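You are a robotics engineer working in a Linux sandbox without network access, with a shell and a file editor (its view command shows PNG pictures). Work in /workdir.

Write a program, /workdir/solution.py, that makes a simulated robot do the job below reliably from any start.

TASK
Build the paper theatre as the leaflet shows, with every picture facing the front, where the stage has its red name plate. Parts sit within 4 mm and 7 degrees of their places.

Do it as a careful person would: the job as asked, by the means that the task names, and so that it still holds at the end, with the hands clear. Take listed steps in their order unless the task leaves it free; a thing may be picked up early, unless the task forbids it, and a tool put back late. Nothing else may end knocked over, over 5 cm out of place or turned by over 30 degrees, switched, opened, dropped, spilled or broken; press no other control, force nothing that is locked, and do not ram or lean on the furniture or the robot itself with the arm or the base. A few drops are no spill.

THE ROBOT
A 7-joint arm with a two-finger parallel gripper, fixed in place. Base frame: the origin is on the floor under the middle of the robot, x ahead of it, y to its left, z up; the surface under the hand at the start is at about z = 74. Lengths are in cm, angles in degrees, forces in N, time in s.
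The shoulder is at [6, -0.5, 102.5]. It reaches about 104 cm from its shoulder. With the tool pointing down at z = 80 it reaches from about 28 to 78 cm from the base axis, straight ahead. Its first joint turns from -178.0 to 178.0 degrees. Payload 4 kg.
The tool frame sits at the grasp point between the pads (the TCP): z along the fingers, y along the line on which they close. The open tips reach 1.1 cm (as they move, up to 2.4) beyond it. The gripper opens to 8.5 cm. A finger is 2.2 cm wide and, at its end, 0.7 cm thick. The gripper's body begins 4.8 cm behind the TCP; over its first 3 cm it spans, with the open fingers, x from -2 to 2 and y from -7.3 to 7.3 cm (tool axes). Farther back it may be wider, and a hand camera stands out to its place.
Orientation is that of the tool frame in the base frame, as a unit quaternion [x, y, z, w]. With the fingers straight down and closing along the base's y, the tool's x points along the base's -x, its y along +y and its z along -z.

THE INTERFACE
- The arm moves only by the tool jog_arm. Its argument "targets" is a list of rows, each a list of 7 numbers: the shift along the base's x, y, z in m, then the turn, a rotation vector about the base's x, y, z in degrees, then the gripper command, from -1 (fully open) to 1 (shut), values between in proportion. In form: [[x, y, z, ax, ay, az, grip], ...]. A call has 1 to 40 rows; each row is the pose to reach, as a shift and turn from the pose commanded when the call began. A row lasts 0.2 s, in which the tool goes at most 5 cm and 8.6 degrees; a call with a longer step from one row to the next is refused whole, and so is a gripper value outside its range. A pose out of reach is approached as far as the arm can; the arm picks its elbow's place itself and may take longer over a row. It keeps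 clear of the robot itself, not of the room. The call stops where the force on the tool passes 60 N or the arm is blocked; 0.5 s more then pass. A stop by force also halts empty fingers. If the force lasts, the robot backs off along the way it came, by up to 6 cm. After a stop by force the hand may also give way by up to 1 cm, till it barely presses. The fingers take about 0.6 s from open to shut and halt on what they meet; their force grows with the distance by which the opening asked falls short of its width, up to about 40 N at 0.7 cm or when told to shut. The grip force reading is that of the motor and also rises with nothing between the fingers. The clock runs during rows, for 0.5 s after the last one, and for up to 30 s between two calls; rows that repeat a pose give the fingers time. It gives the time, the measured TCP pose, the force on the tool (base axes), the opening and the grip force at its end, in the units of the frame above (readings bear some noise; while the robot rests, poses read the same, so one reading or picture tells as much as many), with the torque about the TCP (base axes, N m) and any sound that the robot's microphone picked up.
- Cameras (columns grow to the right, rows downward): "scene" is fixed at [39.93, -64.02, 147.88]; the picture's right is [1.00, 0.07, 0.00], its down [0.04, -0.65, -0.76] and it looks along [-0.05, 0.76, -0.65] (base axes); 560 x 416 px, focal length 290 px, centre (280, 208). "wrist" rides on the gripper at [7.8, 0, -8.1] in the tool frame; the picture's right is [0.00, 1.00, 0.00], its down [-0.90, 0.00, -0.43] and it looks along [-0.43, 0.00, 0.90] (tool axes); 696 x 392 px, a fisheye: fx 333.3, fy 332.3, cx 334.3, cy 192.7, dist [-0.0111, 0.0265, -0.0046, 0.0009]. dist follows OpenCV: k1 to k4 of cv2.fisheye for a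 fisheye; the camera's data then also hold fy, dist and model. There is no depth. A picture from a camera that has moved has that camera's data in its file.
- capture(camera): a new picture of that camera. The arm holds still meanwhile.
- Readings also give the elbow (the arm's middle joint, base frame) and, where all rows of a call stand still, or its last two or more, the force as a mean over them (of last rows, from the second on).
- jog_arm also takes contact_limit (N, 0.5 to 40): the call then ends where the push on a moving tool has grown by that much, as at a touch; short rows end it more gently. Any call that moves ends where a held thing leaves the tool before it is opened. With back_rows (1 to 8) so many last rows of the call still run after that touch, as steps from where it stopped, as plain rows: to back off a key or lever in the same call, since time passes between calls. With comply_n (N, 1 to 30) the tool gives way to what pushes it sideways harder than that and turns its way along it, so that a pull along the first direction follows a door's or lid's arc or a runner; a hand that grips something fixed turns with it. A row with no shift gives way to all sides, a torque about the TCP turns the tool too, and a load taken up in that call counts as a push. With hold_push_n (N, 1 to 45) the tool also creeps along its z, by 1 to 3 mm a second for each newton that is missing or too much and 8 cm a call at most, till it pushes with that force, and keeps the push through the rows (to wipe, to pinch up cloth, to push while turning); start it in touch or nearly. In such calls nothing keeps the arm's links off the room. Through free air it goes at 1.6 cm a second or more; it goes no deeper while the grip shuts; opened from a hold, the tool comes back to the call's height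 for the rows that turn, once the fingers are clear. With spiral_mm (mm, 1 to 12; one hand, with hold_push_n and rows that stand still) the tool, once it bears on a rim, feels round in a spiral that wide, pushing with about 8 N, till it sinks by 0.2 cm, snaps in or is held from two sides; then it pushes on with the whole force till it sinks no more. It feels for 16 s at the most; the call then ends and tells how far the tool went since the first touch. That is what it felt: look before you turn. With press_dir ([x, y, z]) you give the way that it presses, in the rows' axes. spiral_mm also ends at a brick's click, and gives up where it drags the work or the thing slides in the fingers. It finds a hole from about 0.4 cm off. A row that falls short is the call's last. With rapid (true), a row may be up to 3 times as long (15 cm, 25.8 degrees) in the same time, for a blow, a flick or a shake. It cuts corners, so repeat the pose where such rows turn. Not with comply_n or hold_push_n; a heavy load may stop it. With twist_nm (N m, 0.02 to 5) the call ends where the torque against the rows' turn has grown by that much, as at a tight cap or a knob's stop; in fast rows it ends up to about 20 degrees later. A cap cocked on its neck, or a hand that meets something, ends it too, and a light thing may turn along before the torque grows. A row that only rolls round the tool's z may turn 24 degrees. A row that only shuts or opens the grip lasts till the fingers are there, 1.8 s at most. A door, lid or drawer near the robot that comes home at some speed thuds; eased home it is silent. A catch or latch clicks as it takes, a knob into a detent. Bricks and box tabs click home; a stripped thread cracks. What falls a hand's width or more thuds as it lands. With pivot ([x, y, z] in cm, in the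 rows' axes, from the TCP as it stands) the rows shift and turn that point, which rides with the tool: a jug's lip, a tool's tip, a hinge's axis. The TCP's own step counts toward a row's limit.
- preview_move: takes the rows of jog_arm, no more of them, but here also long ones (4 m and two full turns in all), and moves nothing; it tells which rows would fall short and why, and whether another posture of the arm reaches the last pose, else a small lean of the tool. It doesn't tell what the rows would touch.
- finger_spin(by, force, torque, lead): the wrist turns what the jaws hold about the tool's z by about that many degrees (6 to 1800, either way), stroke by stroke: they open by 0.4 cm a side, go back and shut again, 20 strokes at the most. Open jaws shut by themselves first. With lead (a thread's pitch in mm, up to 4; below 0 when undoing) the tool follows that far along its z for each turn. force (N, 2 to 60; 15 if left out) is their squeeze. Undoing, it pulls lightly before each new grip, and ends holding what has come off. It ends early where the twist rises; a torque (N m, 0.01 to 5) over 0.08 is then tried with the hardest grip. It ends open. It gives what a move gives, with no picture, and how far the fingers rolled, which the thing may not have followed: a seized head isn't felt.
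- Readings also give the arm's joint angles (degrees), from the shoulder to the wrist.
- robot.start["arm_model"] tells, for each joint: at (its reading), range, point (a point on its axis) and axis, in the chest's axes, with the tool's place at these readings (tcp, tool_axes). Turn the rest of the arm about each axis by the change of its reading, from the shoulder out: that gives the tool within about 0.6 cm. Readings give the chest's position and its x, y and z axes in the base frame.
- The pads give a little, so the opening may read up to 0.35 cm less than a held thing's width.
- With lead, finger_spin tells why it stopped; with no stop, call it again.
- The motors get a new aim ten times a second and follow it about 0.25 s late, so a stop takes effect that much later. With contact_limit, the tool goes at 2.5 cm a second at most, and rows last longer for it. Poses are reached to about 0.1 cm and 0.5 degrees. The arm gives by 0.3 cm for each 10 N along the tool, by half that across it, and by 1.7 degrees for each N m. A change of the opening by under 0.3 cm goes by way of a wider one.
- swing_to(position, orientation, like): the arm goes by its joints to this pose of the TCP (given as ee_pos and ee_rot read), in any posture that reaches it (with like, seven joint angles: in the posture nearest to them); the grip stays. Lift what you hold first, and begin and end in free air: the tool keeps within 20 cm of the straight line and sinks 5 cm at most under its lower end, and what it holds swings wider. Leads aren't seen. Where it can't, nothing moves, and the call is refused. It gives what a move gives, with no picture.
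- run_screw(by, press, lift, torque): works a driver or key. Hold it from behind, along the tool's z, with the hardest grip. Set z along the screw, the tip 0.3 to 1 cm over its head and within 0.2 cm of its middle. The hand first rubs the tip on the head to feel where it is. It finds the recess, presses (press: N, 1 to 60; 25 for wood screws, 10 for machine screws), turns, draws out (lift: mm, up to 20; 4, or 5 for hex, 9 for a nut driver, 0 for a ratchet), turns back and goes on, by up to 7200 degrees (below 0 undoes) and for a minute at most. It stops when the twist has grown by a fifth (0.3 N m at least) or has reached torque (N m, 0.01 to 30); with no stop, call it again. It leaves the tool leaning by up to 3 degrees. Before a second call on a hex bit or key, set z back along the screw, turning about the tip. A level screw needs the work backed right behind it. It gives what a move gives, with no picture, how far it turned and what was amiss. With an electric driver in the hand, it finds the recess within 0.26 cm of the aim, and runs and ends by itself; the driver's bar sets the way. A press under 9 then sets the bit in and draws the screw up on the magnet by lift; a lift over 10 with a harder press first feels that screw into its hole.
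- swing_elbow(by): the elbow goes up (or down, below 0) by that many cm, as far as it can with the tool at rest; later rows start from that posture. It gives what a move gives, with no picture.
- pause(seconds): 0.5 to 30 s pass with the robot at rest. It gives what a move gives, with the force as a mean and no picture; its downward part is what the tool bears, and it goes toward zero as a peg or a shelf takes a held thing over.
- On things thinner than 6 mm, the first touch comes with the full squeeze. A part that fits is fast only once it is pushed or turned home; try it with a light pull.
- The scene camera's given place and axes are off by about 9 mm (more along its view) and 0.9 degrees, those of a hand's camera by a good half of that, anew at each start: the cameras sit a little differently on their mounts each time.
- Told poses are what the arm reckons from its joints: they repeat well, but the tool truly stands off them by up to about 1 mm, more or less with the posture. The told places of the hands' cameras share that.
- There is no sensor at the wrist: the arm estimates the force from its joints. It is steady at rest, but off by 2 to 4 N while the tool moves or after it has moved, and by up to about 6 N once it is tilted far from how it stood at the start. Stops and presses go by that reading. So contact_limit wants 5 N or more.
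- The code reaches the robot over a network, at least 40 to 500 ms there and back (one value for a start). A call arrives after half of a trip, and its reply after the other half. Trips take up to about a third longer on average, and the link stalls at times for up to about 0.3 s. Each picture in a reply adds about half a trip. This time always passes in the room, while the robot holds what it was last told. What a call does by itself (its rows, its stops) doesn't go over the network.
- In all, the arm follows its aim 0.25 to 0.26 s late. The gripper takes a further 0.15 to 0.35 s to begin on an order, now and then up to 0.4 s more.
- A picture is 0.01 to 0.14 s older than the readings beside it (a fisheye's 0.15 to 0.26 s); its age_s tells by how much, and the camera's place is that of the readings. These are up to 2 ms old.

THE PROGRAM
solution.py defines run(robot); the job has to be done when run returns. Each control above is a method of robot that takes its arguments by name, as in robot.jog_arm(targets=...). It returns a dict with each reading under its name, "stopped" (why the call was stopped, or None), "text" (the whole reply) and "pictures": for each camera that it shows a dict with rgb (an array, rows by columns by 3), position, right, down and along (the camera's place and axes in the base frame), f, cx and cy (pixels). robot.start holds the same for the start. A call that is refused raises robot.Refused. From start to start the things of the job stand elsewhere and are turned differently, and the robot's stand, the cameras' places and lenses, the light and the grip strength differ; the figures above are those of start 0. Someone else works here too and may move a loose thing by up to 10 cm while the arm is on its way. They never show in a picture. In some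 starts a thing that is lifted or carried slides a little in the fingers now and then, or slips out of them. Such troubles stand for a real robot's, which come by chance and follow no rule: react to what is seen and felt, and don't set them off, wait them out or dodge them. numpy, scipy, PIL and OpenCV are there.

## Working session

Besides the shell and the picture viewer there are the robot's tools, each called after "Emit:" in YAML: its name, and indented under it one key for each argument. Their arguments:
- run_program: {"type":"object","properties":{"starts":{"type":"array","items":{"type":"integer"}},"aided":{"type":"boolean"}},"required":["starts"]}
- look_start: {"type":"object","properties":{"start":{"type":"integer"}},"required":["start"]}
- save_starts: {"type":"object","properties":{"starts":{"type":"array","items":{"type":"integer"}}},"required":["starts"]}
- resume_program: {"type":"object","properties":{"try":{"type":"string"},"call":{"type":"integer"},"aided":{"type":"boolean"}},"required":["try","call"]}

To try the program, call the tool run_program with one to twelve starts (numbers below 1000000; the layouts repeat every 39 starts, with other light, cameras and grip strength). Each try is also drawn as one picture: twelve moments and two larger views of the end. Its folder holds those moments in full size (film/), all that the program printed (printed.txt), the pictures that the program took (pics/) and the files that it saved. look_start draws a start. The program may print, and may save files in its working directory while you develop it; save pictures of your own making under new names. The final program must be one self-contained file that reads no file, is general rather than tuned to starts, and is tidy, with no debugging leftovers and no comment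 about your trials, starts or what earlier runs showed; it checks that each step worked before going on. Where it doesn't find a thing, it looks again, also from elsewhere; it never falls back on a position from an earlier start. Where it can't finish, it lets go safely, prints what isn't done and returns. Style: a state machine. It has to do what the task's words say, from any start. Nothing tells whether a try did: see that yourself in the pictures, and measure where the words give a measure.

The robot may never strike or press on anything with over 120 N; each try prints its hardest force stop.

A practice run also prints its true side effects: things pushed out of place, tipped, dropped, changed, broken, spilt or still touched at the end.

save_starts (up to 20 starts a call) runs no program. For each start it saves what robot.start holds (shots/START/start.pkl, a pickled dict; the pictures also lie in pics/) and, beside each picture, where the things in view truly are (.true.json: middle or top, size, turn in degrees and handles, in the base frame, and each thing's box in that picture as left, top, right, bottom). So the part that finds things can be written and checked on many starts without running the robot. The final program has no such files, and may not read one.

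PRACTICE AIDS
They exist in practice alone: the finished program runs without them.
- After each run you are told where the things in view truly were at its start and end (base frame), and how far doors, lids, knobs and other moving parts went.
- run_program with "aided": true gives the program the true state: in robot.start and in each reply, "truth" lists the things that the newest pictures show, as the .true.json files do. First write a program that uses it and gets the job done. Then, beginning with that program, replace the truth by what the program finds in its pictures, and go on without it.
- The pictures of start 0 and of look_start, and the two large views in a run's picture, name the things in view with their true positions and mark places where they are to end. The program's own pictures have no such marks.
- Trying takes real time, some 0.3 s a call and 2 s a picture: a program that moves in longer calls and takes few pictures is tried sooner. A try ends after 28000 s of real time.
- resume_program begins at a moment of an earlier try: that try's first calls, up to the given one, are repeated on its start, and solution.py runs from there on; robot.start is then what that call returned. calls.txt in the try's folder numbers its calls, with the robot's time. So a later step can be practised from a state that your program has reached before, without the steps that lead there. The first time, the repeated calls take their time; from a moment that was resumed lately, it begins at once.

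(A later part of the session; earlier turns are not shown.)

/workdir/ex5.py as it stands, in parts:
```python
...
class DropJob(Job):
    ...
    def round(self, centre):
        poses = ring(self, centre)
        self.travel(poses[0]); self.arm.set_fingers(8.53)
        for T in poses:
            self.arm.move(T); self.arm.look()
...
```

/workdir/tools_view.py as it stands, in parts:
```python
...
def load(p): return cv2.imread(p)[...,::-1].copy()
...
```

View /workdir/v/a.png

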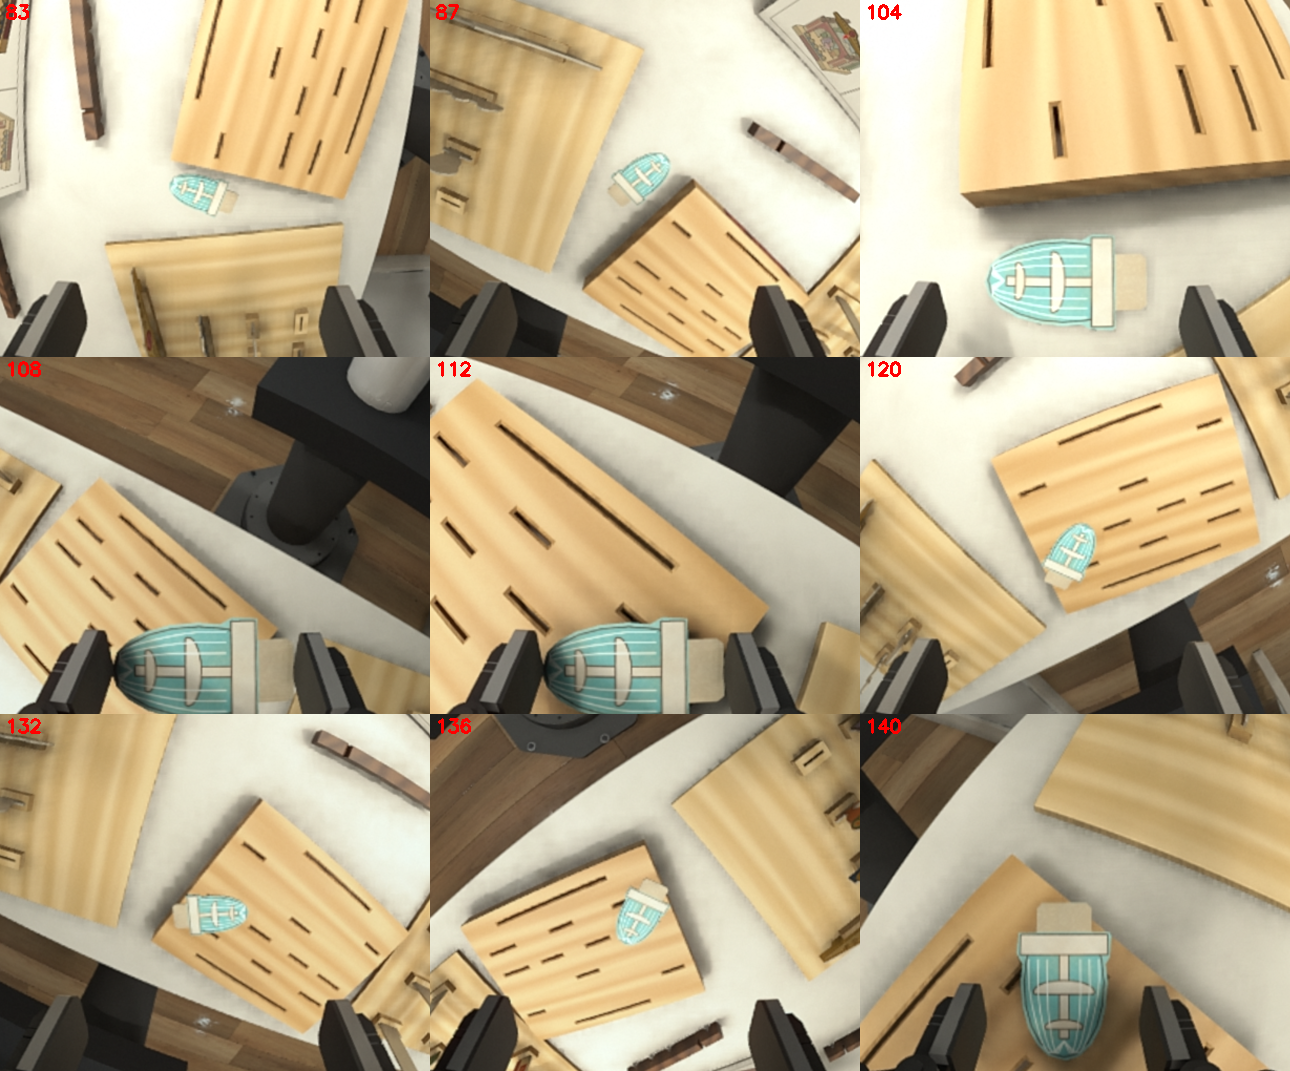

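```bash
cd /workdir && export OMP_NUM_THREADS=1 && cat z_dev.py | head -60; python3 - <<'E'
import pickle
L=pickle.load(open('runs/047_start200/log.pkl','rb'))
print(type(L), len(L))
print(L[0] if isinstance(L,list) else L.keys())
E
```

```text
# ---- development only
import pickle as _pickle, time as _time, sys as _sys, traceback as _tb
_LOG = []; _LAST = [None]
def _state():
    f = _sys._getframe(); names = []
    while f:
        if isinstance(f.f_locals.get('self'), Job) and f.f_code.co_name != 'work': names.append(f.f_code.co_name); job = f.f_locals['self']
        f = f.f_back
    if names: _LAST[:] = [job]
    return (names[-1] if names else ''), _LAST[0]
def _tname(job): return job.transfer.thing.name if job.transfer else ''
class Logged:
    def __init__(s, robot):
        s.r = robot; s.start = robot.start; s.Refused = robot.Refused; s.state = robot.start; s.n = globals().get('_N0', 0)
    def __getattr__(s, name):
        f = getattr(s.r, name)
        def call(**kw):
            s.n += 1
            tag, job = _state()
            try: r = f(**kw)
            except s.Refused as why:
                print('<%d %s refused %s>' % (s.n, tag, str(why)[:90])); s.n -= 1; raise
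            e = dict(n=s.n, call=name, tag=tag, thing=_tname(job), cpu=_time.process_time(), lost=[t.name for t in job.lost])
            tr = job.transfer
            if tr: e['tr'] = dict(tool=tr.grasp.tool, entry=tr.grasp.entry, width=tr.grasp.width, rim=tr.grasp.on_rim, goal=tr.goal.local, carrier=tr.goal.carrier.name, depth=tr.goal.depth, final=tr.goal.final, cost=tr.cost, openings=(tr.pick_opening, tr.release_opening), misses=job.misses)
            if name == 'capture':
                p = r['pictures'][kw['camera']]
                e.update(camera=kw['camera'], lens={k: v for k, v in p.items() if k != 'rgb'}, truth=r.get('truth'), mount=job.arm.mount.copy(),
                         belief={t.name: (t.local, getattr(t.carrier, 'name', 'arm' if t.carrier else None)) for t in job.world.things})
            elif name != 'preview_move':
                s.state = {k: v for k, v in r.items() if k not in ('pictures', 'truth')}; e['kw'] = kw
                if r.get('stopped') and 'as was asked' not in r['stopped']: print('[%d %s %s %s]' % (s.n, tag, e['thing'][:9], 'LEFT' if 'left the' in r['stopped'] else r['stopped'][:60]), end='')
            e['state'] = {k: v for k, v in s.state.items() if k not in ('pictures', 'truth', 'arm_model')}
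            if tag in ('survey', 'search', 'retreat', 'put_back', 'lower_back', 'note_miss', 'give_up') and _LOG and _LOG[-1]['tag'] != tag:
                if tag == 'note_miss': print('m' if job.misses else '<%d miss %s>' % (s.n, e['thing'][:9]), end='')
                elif tag == 'search': print('s', end='')
                else: print('<%d %s>%s %s>' % (s.n, _LOG[-1]['tag'], tag, (e['lost'] or [e['thing']])[0][:9]), end='')
            _LOG.append(e)
            return r
        return call
_run = run
def run(robot):
    try:
        _run(Logged(robot))
    except Exception:
        print(_tb.format_exc()[-450:])
    _pickle.dump(_LOG, open('log.pkl', 'wb'))
    print('clock', _LOG[-1]['state']['clock'], 'cpu %.0f' % _time.process_time(), 'calls', len(_LOG))
<class 'list'> 176
{'n': 48, 'call': 'jog_arm', 'tag': 'survey', 'thing': '', 'cpu': 4.388183392, 'lost': [], 'kw': {'targets': [[0.0, 0.0, 0.0, -5.424148839386936e-11, -1.8450263922330457e-11, 6.631654165510633e-16, -1.0], [0.0, 0.0, 0.0, -5.424148839386936e-11, -1.8450263922330457e-11, 6.631654165510633e-16, -1.0], [0.03514474739801962, 0.0014580720694694538, 0.0, -0.03615489908522455, -0.012293429256017905, 7.089605828519782e-17, -1.0], [0.07028949479603916, 0.0029161441389389075, 0.0, -0.07230979811620761, -0.024586858493585526, -1.3666571272802065e-15, -1.0], [0.10543424219405878, 0.004374216208408361, 0.0, -0.10846469714719069, -0.036880287731153163, 5.653488730160543e-16, -1.0], [0.10543424219405878, 0.004374216208408361, 0.0, -0.10846469714719069, -0.036880287731153163, 5.653488730160543e-16, -1.0], [0.10543424219405878, 0.004374216208408361, 0.0, -0.10846469714719069, -0.036880287731153163, 5.653488730160543e-16, -1.0]]}, 'state': {'stopped': None, 'text': "clock: 127.2\nee_pos: [48.0, 1.46, 97.94]\nee_rot: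 [-0.322, 0.947, -0.003, 0.0]\nft_force: [-1.3, -0.4, -1.1]\nmean force: [-0.8, -0.39, -1.22]\nmoment: [0.02, -0.14, -0.08]\nwidth: 8.53\ngrip_force: 0.1\njoint angles: [40.9, 25.0, 55.8, 97.9, -21.7, 68.7, -121.9]\nelbow: [20.3, 11.3, 140.39]\njoints allow a turn about the tool's z of: [90.0, -360.0]\nchest position: [0.01, 0.01, 102.47]\nchest axes: [[1.0, 0.0, 0.0], [0.0, 1.0, 0.0], [0.0, 0.0, 1.0]]", 'clock': 127.2, 'ee_pos': [48.0, 1.46, 97.94], 'ee_rot': [-0.322, 0.947, -0.003, 0.0], 'ft_force': [-1.3, -0.4, -1.1], 'mean force': [-0.8, -0.39, -1.22], 'moment': [0.02, -0.14, -0.08], 'width': 8.53, 'grip_force': 0.1, 'joint angles': [40.9, 25.0, 55.8, 97.9, -21.7, 68.7, -121.9], 'elbow': [20.3, 11.3, 140.39], "joints allow a turn about the tool's z of": [90.0, -360.0], 'chest position': [0.01, 0.01, 102.47], 'chest axes': [[1.0, 0.0, 0.0], [0.0, 1.0, 0.0], [0.0, 0.0, 1.0]]}}
```

```bash
cd /workdir && export OMP_NUM_THREADS=1 && python3 - <<'E'
import pickle, numpy as np
L=pickle.load(open('runs/047_start200/log.pkl','rb'))
last=None
for e in L:
    if e['call']=='capture':
        t=[x for x in (e['truth'] or []) if 'fountain' in str(x.get('name',x))]
        b=e['belief']['fountain']
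        s=(str({k:v for k,v in t[0].items() if k in('middle','turn','turned')}) if t else None, None if b[0] is None else (b[0][:3,3].round(1).tolist(), b[1]))
        if s!=last: print(e['n'],e['tag'],s)
        last=s
    elif e['tag']=='slide' or 121<=e['n']<=128:
        st=e['state']; print('  ',e['n'],e['tag'],e['call'],st['ee_pos'],st['ft_force'],st['width'],st['stopped'])
E
```

```text
54 survey ('{}', ([-1.0, -8.5, 0.8], 'figure board'))
83 search ('{}', None)
   94 slide jog_arm [45.9, 1.72, 92.91] [-1.5, -0.4, -1.4] 8.53 None
   95 slide swing_elbow [45.92, 1.67, 92.86] [-0.7, -1.2, -1.8] 8.53 None
   96 slide jog_arm [45.92, 1.67, 92.87] [-1.0, -0.8, -1.7] 0.0 None
   97 slide jog_arm [45.93, 1.74, 80.58] [-0.8, 0.6, 0.0] 0.0 None
   98 slide jog_arm [45.9, 1.76, 76.5] [-1.0, 0.3, 1.7] 0.0 stopped in row 15: the force on the tool changed by as much as was asked; the commanded pose now lies on the row's line, as far along as the tool got
   99 slide jog_arm [54.9, 1.76, 76.49] [-2.4, 0.4, 5.1] 0.0 None
   100 slide jog_arm [54.93, 1.78, 77.77] [-0.8, 1.0, -1.4] 0.0 None
104 search ('{}', ([51.9, 2.9, 74.1], 'table'))
118 approach ('{}', ([49.7, 3.2, 74.0], 'table'))
120 approach ('{}', ([49.6, 3.1, 74.1], 'table'))
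   121 grip jog_arm [52.69, 1.21, 75.38] [-0.4, -0.2, -1.7] 8.53 stopped in row 16: the force on the tool changed by as much as was asked; the commanded pose now lies on the row's line, as far along as the tool got
   122 grip jog_arm [52.66, 1.22, 75.8] [0.0, 0.4, -2.2] 8.53 None
   123 grip jog_arm [52.66, 1.22, 75.79] [-0.3, 0.4, -2.0] 7.33 None
   124 grip jog_arm [52.68, 1.2, 75.97] [-1.8, -0.1, 1.5] 6.55 None
   125 grip jog_arm [52.67, 1.16, 76.04] [-2.1, -0.7, 2.1] 6.28 None
   126 grip jog_arm [52.66, 1.11, 76.1] [-2.8, -1.4, 3.7] 6.01 None
   127 lift jog_arm [52.64, 1.29, 76.6] [-0.4, -1.3, -0.6] 5.84 stopped in row 3: the held thing left the tool; the commanded pose is now the measured one
   128 search jog_arm [48.28, -1.71, 97.9] [-1.5, -0.6, -1.8] 5.84 None
132 search ('{}', None)
147 approach ('{}', ([50.2, 2.9, 73.8], 'table'))
149 approach ('{}', ([50.3, 2.8, 74.1], 'table'))
155 lift ('{}', ([-0.9, 3.5, 1.7], 'arm'))
158 carry ('{}', ([-0.9, 3.5, 1.6], 'arm'))
160 align ('{}', ([-0.9, 3.4, 1.7], 'arm'))
162 align ('{}', ([-0.9, 3.5, 1.6], 'arm'))
170 search ('{}', ([43.4, -0.1, 77.2], 'table'))
184 approach ('{}', ([43.4, -0.1, 76.7], 'table'))
186 approach ('{}', ([43.3, -0.2, 76.7], 'table'))
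192 lift ('{}', ([2.1, -0.1, 4.8], 'arm'))
195 carry ('{}', ([2.1, -0.1, 4.7], 'arm'))
197 align ('{}', ([2.1, -0.0, 4.8], 'arm'))
199 align ('{}', ([2.1, -0.1, 4.8], 'arm'))
201 align ('{}', ([2.1, -0.0, 4.8], 'arm'))
203 insert ('{}', ([2.1, -0.1, 4.8], 'arm'))
211 search ('{}', ([0.0, 4.2, 1.2], 'stage'))
```

```bash
cd /workdir && export OMP_NUM_THREADS=1 && cat runs/045_start198/printed.txt; grep -n "class Thing" -A32 src/b_kit.py; grep -n "class Card" -A30 src/b_kit.py; cat src/d_arm.py | sed -n 1,204p
```

```text
The right column has slipped out of the fingers.
Stopped: could not find room for the hand at the next part. Not in place: right column, crest, first beam, second beam.
101:class Thing:
102-    """A rigid thing.  It stands in the room, or rides on a carrier (a board, the stage, the hand)."""
103-
104-    def __init__(self, name, solids, edges):
105-        self.name, self.solids, self.edges = name, solids, edges
106-        self.carrier = None
107-        self.local = None
108-
109-    @property
110-    def pose(self):
111-        if self.local is None or self.carrier is None:
112-            return self.local
113-        base = self.carrier.pose
114-        return None if base is None else base @ self.local
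115-
116-    def put(self, T, carrier=None):
117-        self.carrier = carrier
118-        self.local = T if carrier is None else inv(carrier.pose) @ T
119-
120-    def placed_solids(self):
121-        return [(solid, self.pose @ solid.place) for solid in self.solids]
122-
123-
124-def top_of(thing):
125-    return at(thing.pose, thing.solids[0].corners)[:, 2].max()
126-
127-
128-def displacement(thing, T, other):
129-    """How far the thing's corners move, at the most, from one pose to the other."""
130-    return np.linalg.norm(at(T, thing.solids[0].corners) - at(other, thing.solids[0].corners), axis=1).max()
131-
132-
133-# ------------------------------------------------------------------ the kit


# ------------------------------------------------------------------ the arm

DOWN = pose(turn=(0, 180, 0))
SHOULDER = np.array([5.96, -0.54, 102.48])
WRIST_BACK = 30.95
UPPER_ARM, FOREARM = 42.07, 31.44
REACH = 72.9


def tool_pose(place, yaw, lean=(0, 0)):
    """The tool pointing down, turned by yaw, with its tip then swung toward the level vector `lean`."""
    return pose(place, (lean[1], -lean[0], 0)) @ pose(turn=(0, 0, yaw)) @ DOWN


def lean_and_yaw(T):
    level = T[:2, 2]
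    lean = unit(level) * np.degrees(np.arctan2(np.linalg.norm(level), -T[2, 2]))
    return lean, yaw_of(pose(turn=(-lean[1], lean[0], 0)) @ T @ DOWN)


def raised(T, height):
    return pose((0, 0, height)) @ T


def wrist_of(T):
    """The wrist's place as seen from the shoulder."""
    return T[:3, 3] - WRIST_BACK * T[:3, 2] - SHOULDER


def bearing(T):
    x, y, _ = wrist_of(T)
    return float(np.degrees(np.arctan2(y, x)))


def joints_for(T):
    """The joint angles that reach this pose with the elbow up."""
    wrist = wrist_of(T)
    span = min(np.linalg.norm(wrist), UPPER_ARM + FOREARM - 1e-3)
    corner = lambda a, b, opposite: np.degrees(np.arccos(np.clip((a * a + b * b - opposite ** 2) / (2 * a * b), -1, 1)))
    shoulder = np.degrees(np.arctan2(np.hypot(*wrist[:2]), wrist[2])) - corner(UPPER_ARM, span, FOREARM)
    elbow = 180 - corner(UPPER_ARM, FOREARM, span)
    R = (inv(pose(turn=(0, 0, bearing(T))) @ pose(turn=(0, shoulder + elbow, 0))) @ T)[:3, :3]
    twist, bend, roll = np.degrees([np.arctan2(R[1, 2], R[0, 2]), np.arccos(np.clip(R[2, 2], -1, 1)),
                                    np.arctan2(R[2, 1], -R[2, 0])])
    return [float(angle) for angle in (bearing(T), shoulder, 0, elbow, -twist, bend, wrap(180 - roll))]


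def strain(T):
    """How awkward this pose is for the arm; infinite where it is out of reach."""
    _, _, _, elbow, twist, bend, roll = joints_for(T)
    total = 0.0
    for value, easy, limit in ((np.linalg.norm(wrist_of(T)), 69.5, REACH), (elbow, 125, 140), (bend, 100, 113),
                               (-bend, -35, -14), (abs(twist), 60, 110), (abs(roll), 145, 169)):
        if value > limit:
            return np.inf
        total += 2 * (max(value - easy, 0) / (limit - easy)) ** 2
    return total


def within_reach(T, spare=0.0):
    """This pose with the tool leant outward as far as the arm needs it to be, or inward till the wrist is bent."""
    outward = unit(T[:2, 3] - SHOULDER[:2])
    for _ in range(60):
        twist, bend = joints_for(T)[4:6]
        if np.linalg.norm(wrist_of(T)) > REACH + 0.2 - spare or bend > 114 - 5 * spare:
            lean = 0.75 * outward
        elif bend < 13 + 20 * spare or abs(twist) > 111 - 45 * spare:
            lean = -0.75 * outward
        else:
            break
        T = pose(T[:3, 3], (lean[1], -lean[0], 0)) @ pose(-T[:3, 3]) @ T
    return T


def plumb_line(T, height):
    """Poses from this one straight up to a height of the TCP."""
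    rise = height - T[2, 3]
    parts = np.linspace(0, rise, int(rise / 4.4) + 2)[1:] if rise > 0 else []
    return [within_reach(raised(T, part), min(part / 15, 0.7)) for part in parts]


def rolls_freely(poses):
    """Whether the last joint stays within its range on a way through these poses."""
    return np.abs(np.unwrap([joints_for(T)[6] for T in poses], period=360)).max() < 172


def turned_like(T, place):
    """The tool pointing down at a place, with the yaw that it has at T or the nearest that the last joint allows."""
    level = tool_pose(place, lean_and_yaw(T)[1])
    roll = joints_for(T)[6] + wrap(joints_for(level)[6] - joints_for(T)[6])
    return level @ pose(turn=(0, 0, roll - np.clip(roll, -160, 160)))


def way_through(goals, step, turn_step):
    """Poses on the way from the first goal through the others, rolling the way round that the last joint allows."""
    poses = []
    for here, goal in zip(goals, goals[1:]):
        (lean, yaw), (new_lean, new_yaw) = lean_and_yaw(here), lean_and_yaw(goal)
        turn = wrap(new_yaw - yaw)
        if abs(turn) > 12 or np.linalg.norm(goal[:3, 3] - here[:3, 3]) > 8:
            roll = joints_for(goal)[6] - joints_for(here)[6] + wrap(bearing(goal) - bearing(here))
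            turn = roll + wrap(turn - roll)
        shift, sway = goal[:3, 3] - here[:3, 3], new_lean - lean
        swept = np.hypot(turn, np.linalg.norm(sway)) * (1 + np.linalg.norm([lean, new_lean], axis=1).max() / 250)
        count = int(np.ceil(max(np.linalg.norm(shift) / step, swept / turn_step, 1e-3)))
        poses += [tool_pose(here[:3, 3] + share * shift, yaw + share * turn, lean + share * sway)
                  for share in np.arange(1, count + 1) / count]
    return poses


class Blocked(Exception):
    """The arm met something, or fell short of its goal."""


class Slipped(Exception):
    """The held thing has left the fingers."""


class Arm:
    """Moves the tool between poses and keeps the last readings."""

    DEAD_BAND = 0.45

    def __init__(self, robot):
        self.robot, self.reading = robot, robot.start
        self.grip = -1.0
        self.least_width = 0.0
        self.mount = told_mount()

    @property
    def pose(self):
        T = pose(self.reading["ee_pos"])
        T[:3, :3] = Rotation.from_quat(self.reading["ee_rot"]).as_matrix()
        return T

    @property
    def width(self):
        return self.reading["width"]

    @property
    def wrist_flipped(self):
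        return self.reading["joint angles"][5] < 0

    def take(self, reading):
        """Keeps a reply, and checks that what was held is still there."""
        self.reading = reading
        if self.least_width and self.width < self.least_width:
            self.least_width = 0.0
            raise Slipped()

    def look(self):
        picture = self.robot.capture(camera="wrist")["pictures"]["wrist"]
        tool = self.pose
        tool[:3, :3] = told_tool_axes(picture)
        return View(picture, tool, self.width, self.mount)

    def jog(self, poses, **options):
        """Runs through these poses and tells whether nothing stopped the tool."""
        origin = self.pose
        for first in range(0, len(poses), 40):
            part = poses[first:first + 40]
            rows = [[*((T[:3, 3] - origin[:3, 3]) / 100).tolist(), *turn_of(T @ inv(origin)).tolist(), self.grip]
                    for T in part]
            self.take(self.robot.jog_arm(targets=rows, **options))
            origin = part[-1]
            if self.reading["stopped"]:
                return False
            if np.linalg.norm(self.pose[:3, 3] - origin[:3, 3]) > 1.5:
                raise Blocked()
        return True

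    def move(self, *goals, step=4.5):
        """Goes through the goals in free air, and comes to rest."""
        poses = way_through([self.pose, *goals], step, 8.0)
        if not self.jog(poses + poses[-1:] * 2):
            raise Blocked()

    def feel(self, *goals, limit=10.0, step=0.5):
        """Goes slowly through the goals, and tells whether it got there without a touch."""
        poses = way_through([self.pose, *goals], step, 4.0)
        return self.jog(poses + poses[-1:], contact_limit=limit)

    def followable(self, goal, point):
        """The goal without a turn too small for the joints to follow, but with this point of the tool in its place."""
        if np.linalg.norm(turn_of(goal @ inv(self.pose))) < self.DEAD_BAND:
            return pose(at(goal, point) - at(self.pose, point)) @ self.pose
        return goal

    def set_fingers(self, *openings):
        """Brings the fingers to these openings, one after the other."""
        rows = [[0.0] * 6 + [float(1 - 2 * min(opening / FULL_OPENING, 1))] for opening in openings]
        self.grip = rows[-1][6]
        self.take(self.robot.jog_arm(targets=rows))

    def swing(self, T):
        """Goes to a pose in free air, into the posture with the elbow up."""
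        self.take(self.robot.swing_to(position=T[:3, 3].tolist(), like=joints_for(T),
                                      orientation=Rotation.from_matrix(T[:3, :3]).as_quat().tolist()))

    def lift_elbow(self):
        if abs(self.reading["joint angles"][2]) > 30:
            self.take(self.robot.swing_elbow(by=15.0))
```

View /workdir/runs/045_start198/film.png

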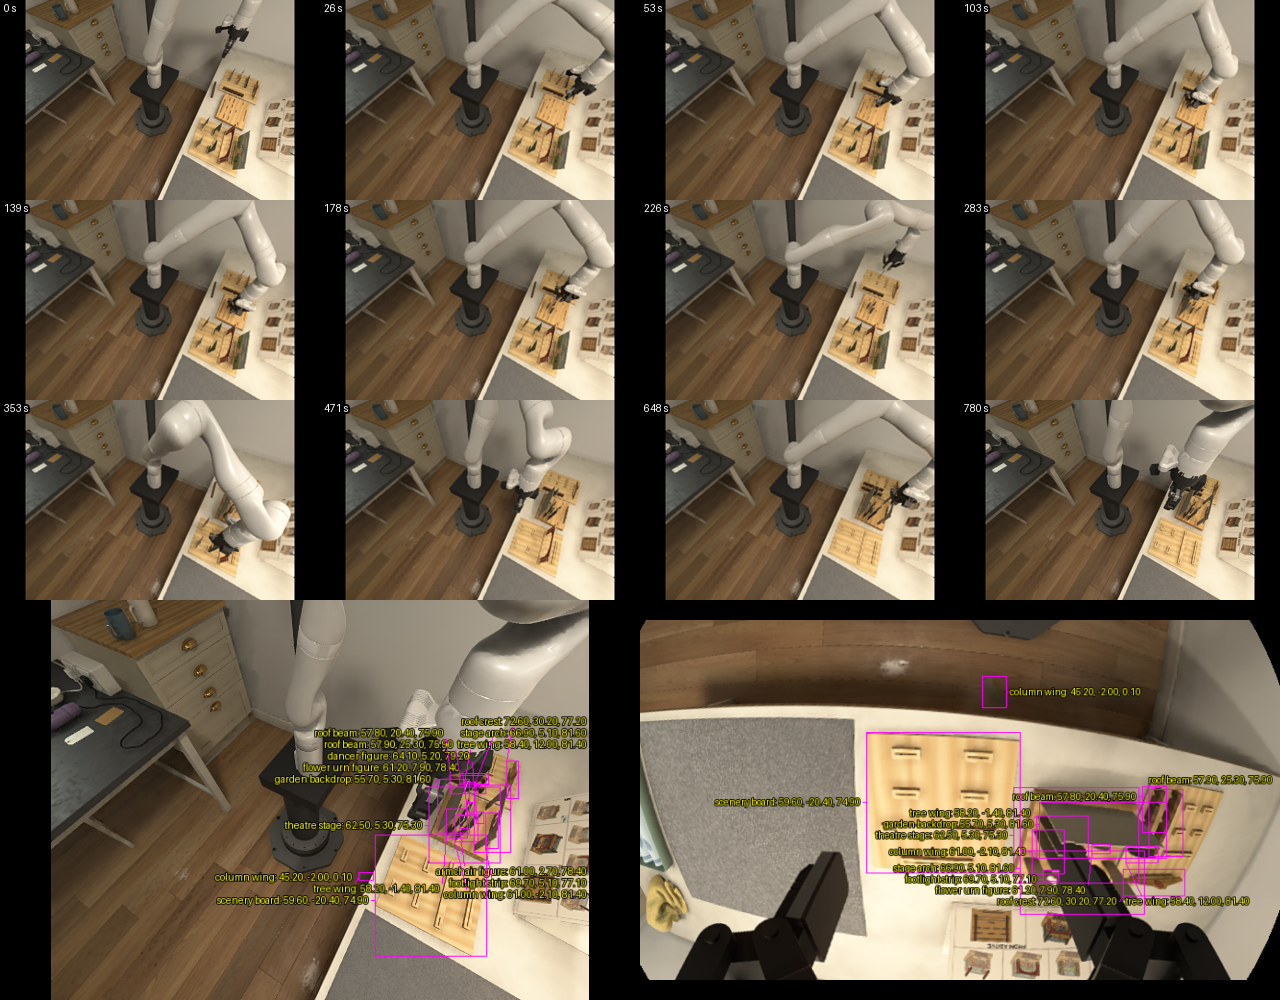

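```bash
cd /workdir && export OMP_NUM_THREADS=1 && awk '$2>405 && $2<470' runs/045_start198/calls.txt | tr '\n' ';'; echo; cat drops.py | head -40
```

```text
241 405.6 s jog_arm;242 407.0 s jog_arm;243 408.8 s jog_arm;244 410.6 s jog_arm;245 410.7 s capture;246 417.3 s jog_arm;247 418.3 s jog_arm;248 418.4 s capture;249 419.8 s jog_arm;250 419.9 s capture;251 422.8 s jog_arm;252 424.0 s jog_arm;253 425.8 s jog_arm;254 425.9 s capture;255 428.0 s jog_arm;256 430.4 s jog_arm;257 431.6 s swing_elbow;258 433.2 s jog_arm;259 434.4 s jog_arm;260 434.5 s capture;261 437.2 s jog_arm;262 437.2 s capture;263 439.9 s jog_arm;264 440.1 s capture;265 442.8 s jog_arm;266 442.8 s capture;267 445.5 s jog_arm;268 445.6 s capture;269 448.2 s jog_arm;270 448.3 s capture;
# deliberate drop cases: list of (run, name, captures, truth)
from t20 import *
def cases(pattern='017_*'):
    out=[]
    for d in sorted(glob.glob('/workdir/runs/'+pattern)):
        run=os.path.basename(d); L,C=runlog(run); cur=None
        for e in C:
            if e['tag']=='round':
                if cur is None: cur=[]; out.append([run,e['thing'],cur])
                cur.append(e)
            else: cur=None
    for c in out:
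        run,name,caps=c; W=cap_world(caps[0]); th=W.by[name]
        tn=RN.get(name) or ('roof beam' if 'beam' in name else name.split()[1]+' wing')
        ts={tuple(t['centre']):t for e in caps for t in e['truth'] if t['name']==tn}
        known=[at(o.pose,(o.solids[0].low+o.solids[0].high)/2) for o in W.things if o.pose is not None and o is not th and o.name.split()[-1]==name.split()[-1]]
        known+=[np.array(p[3]['centre']) for p in out if len(p)>3 and p[0]==run and p[3] and p[3]['name']==tn]
        ts=[t for t in ts.values() if all(np.linalg.norm(k-t['centre'])>1.5 for k in known)]
        c.append(ts[0] if ts else None)
    return out
if __name__=='__main__':
    ims=[]
    for i,(run,name,caps,t) in enumerate(cases(sys.argv[1])):
        print(i,run[4:],name,t and (t['centre'],t['tilt']),len(caps))
        if not t or t['centre'][2]<70: continue
        V=[cap_view(e) for e in caps]; v=min(V,key=lambda v:np.linalg.norm(v.project(np.array(t['centre']))-(334,140)))
        u=v.project(np.array(t['centre'])); im=cv2.getRectSubPix(np.clip(v.rgb,0,255).astype(np.uint8),(170,150),tuple(map(float,u)))
        ims.append(label(up(im,1.6),'%d %s'%(i,name)))
    save('v/a.png',mont(ims,6))
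```

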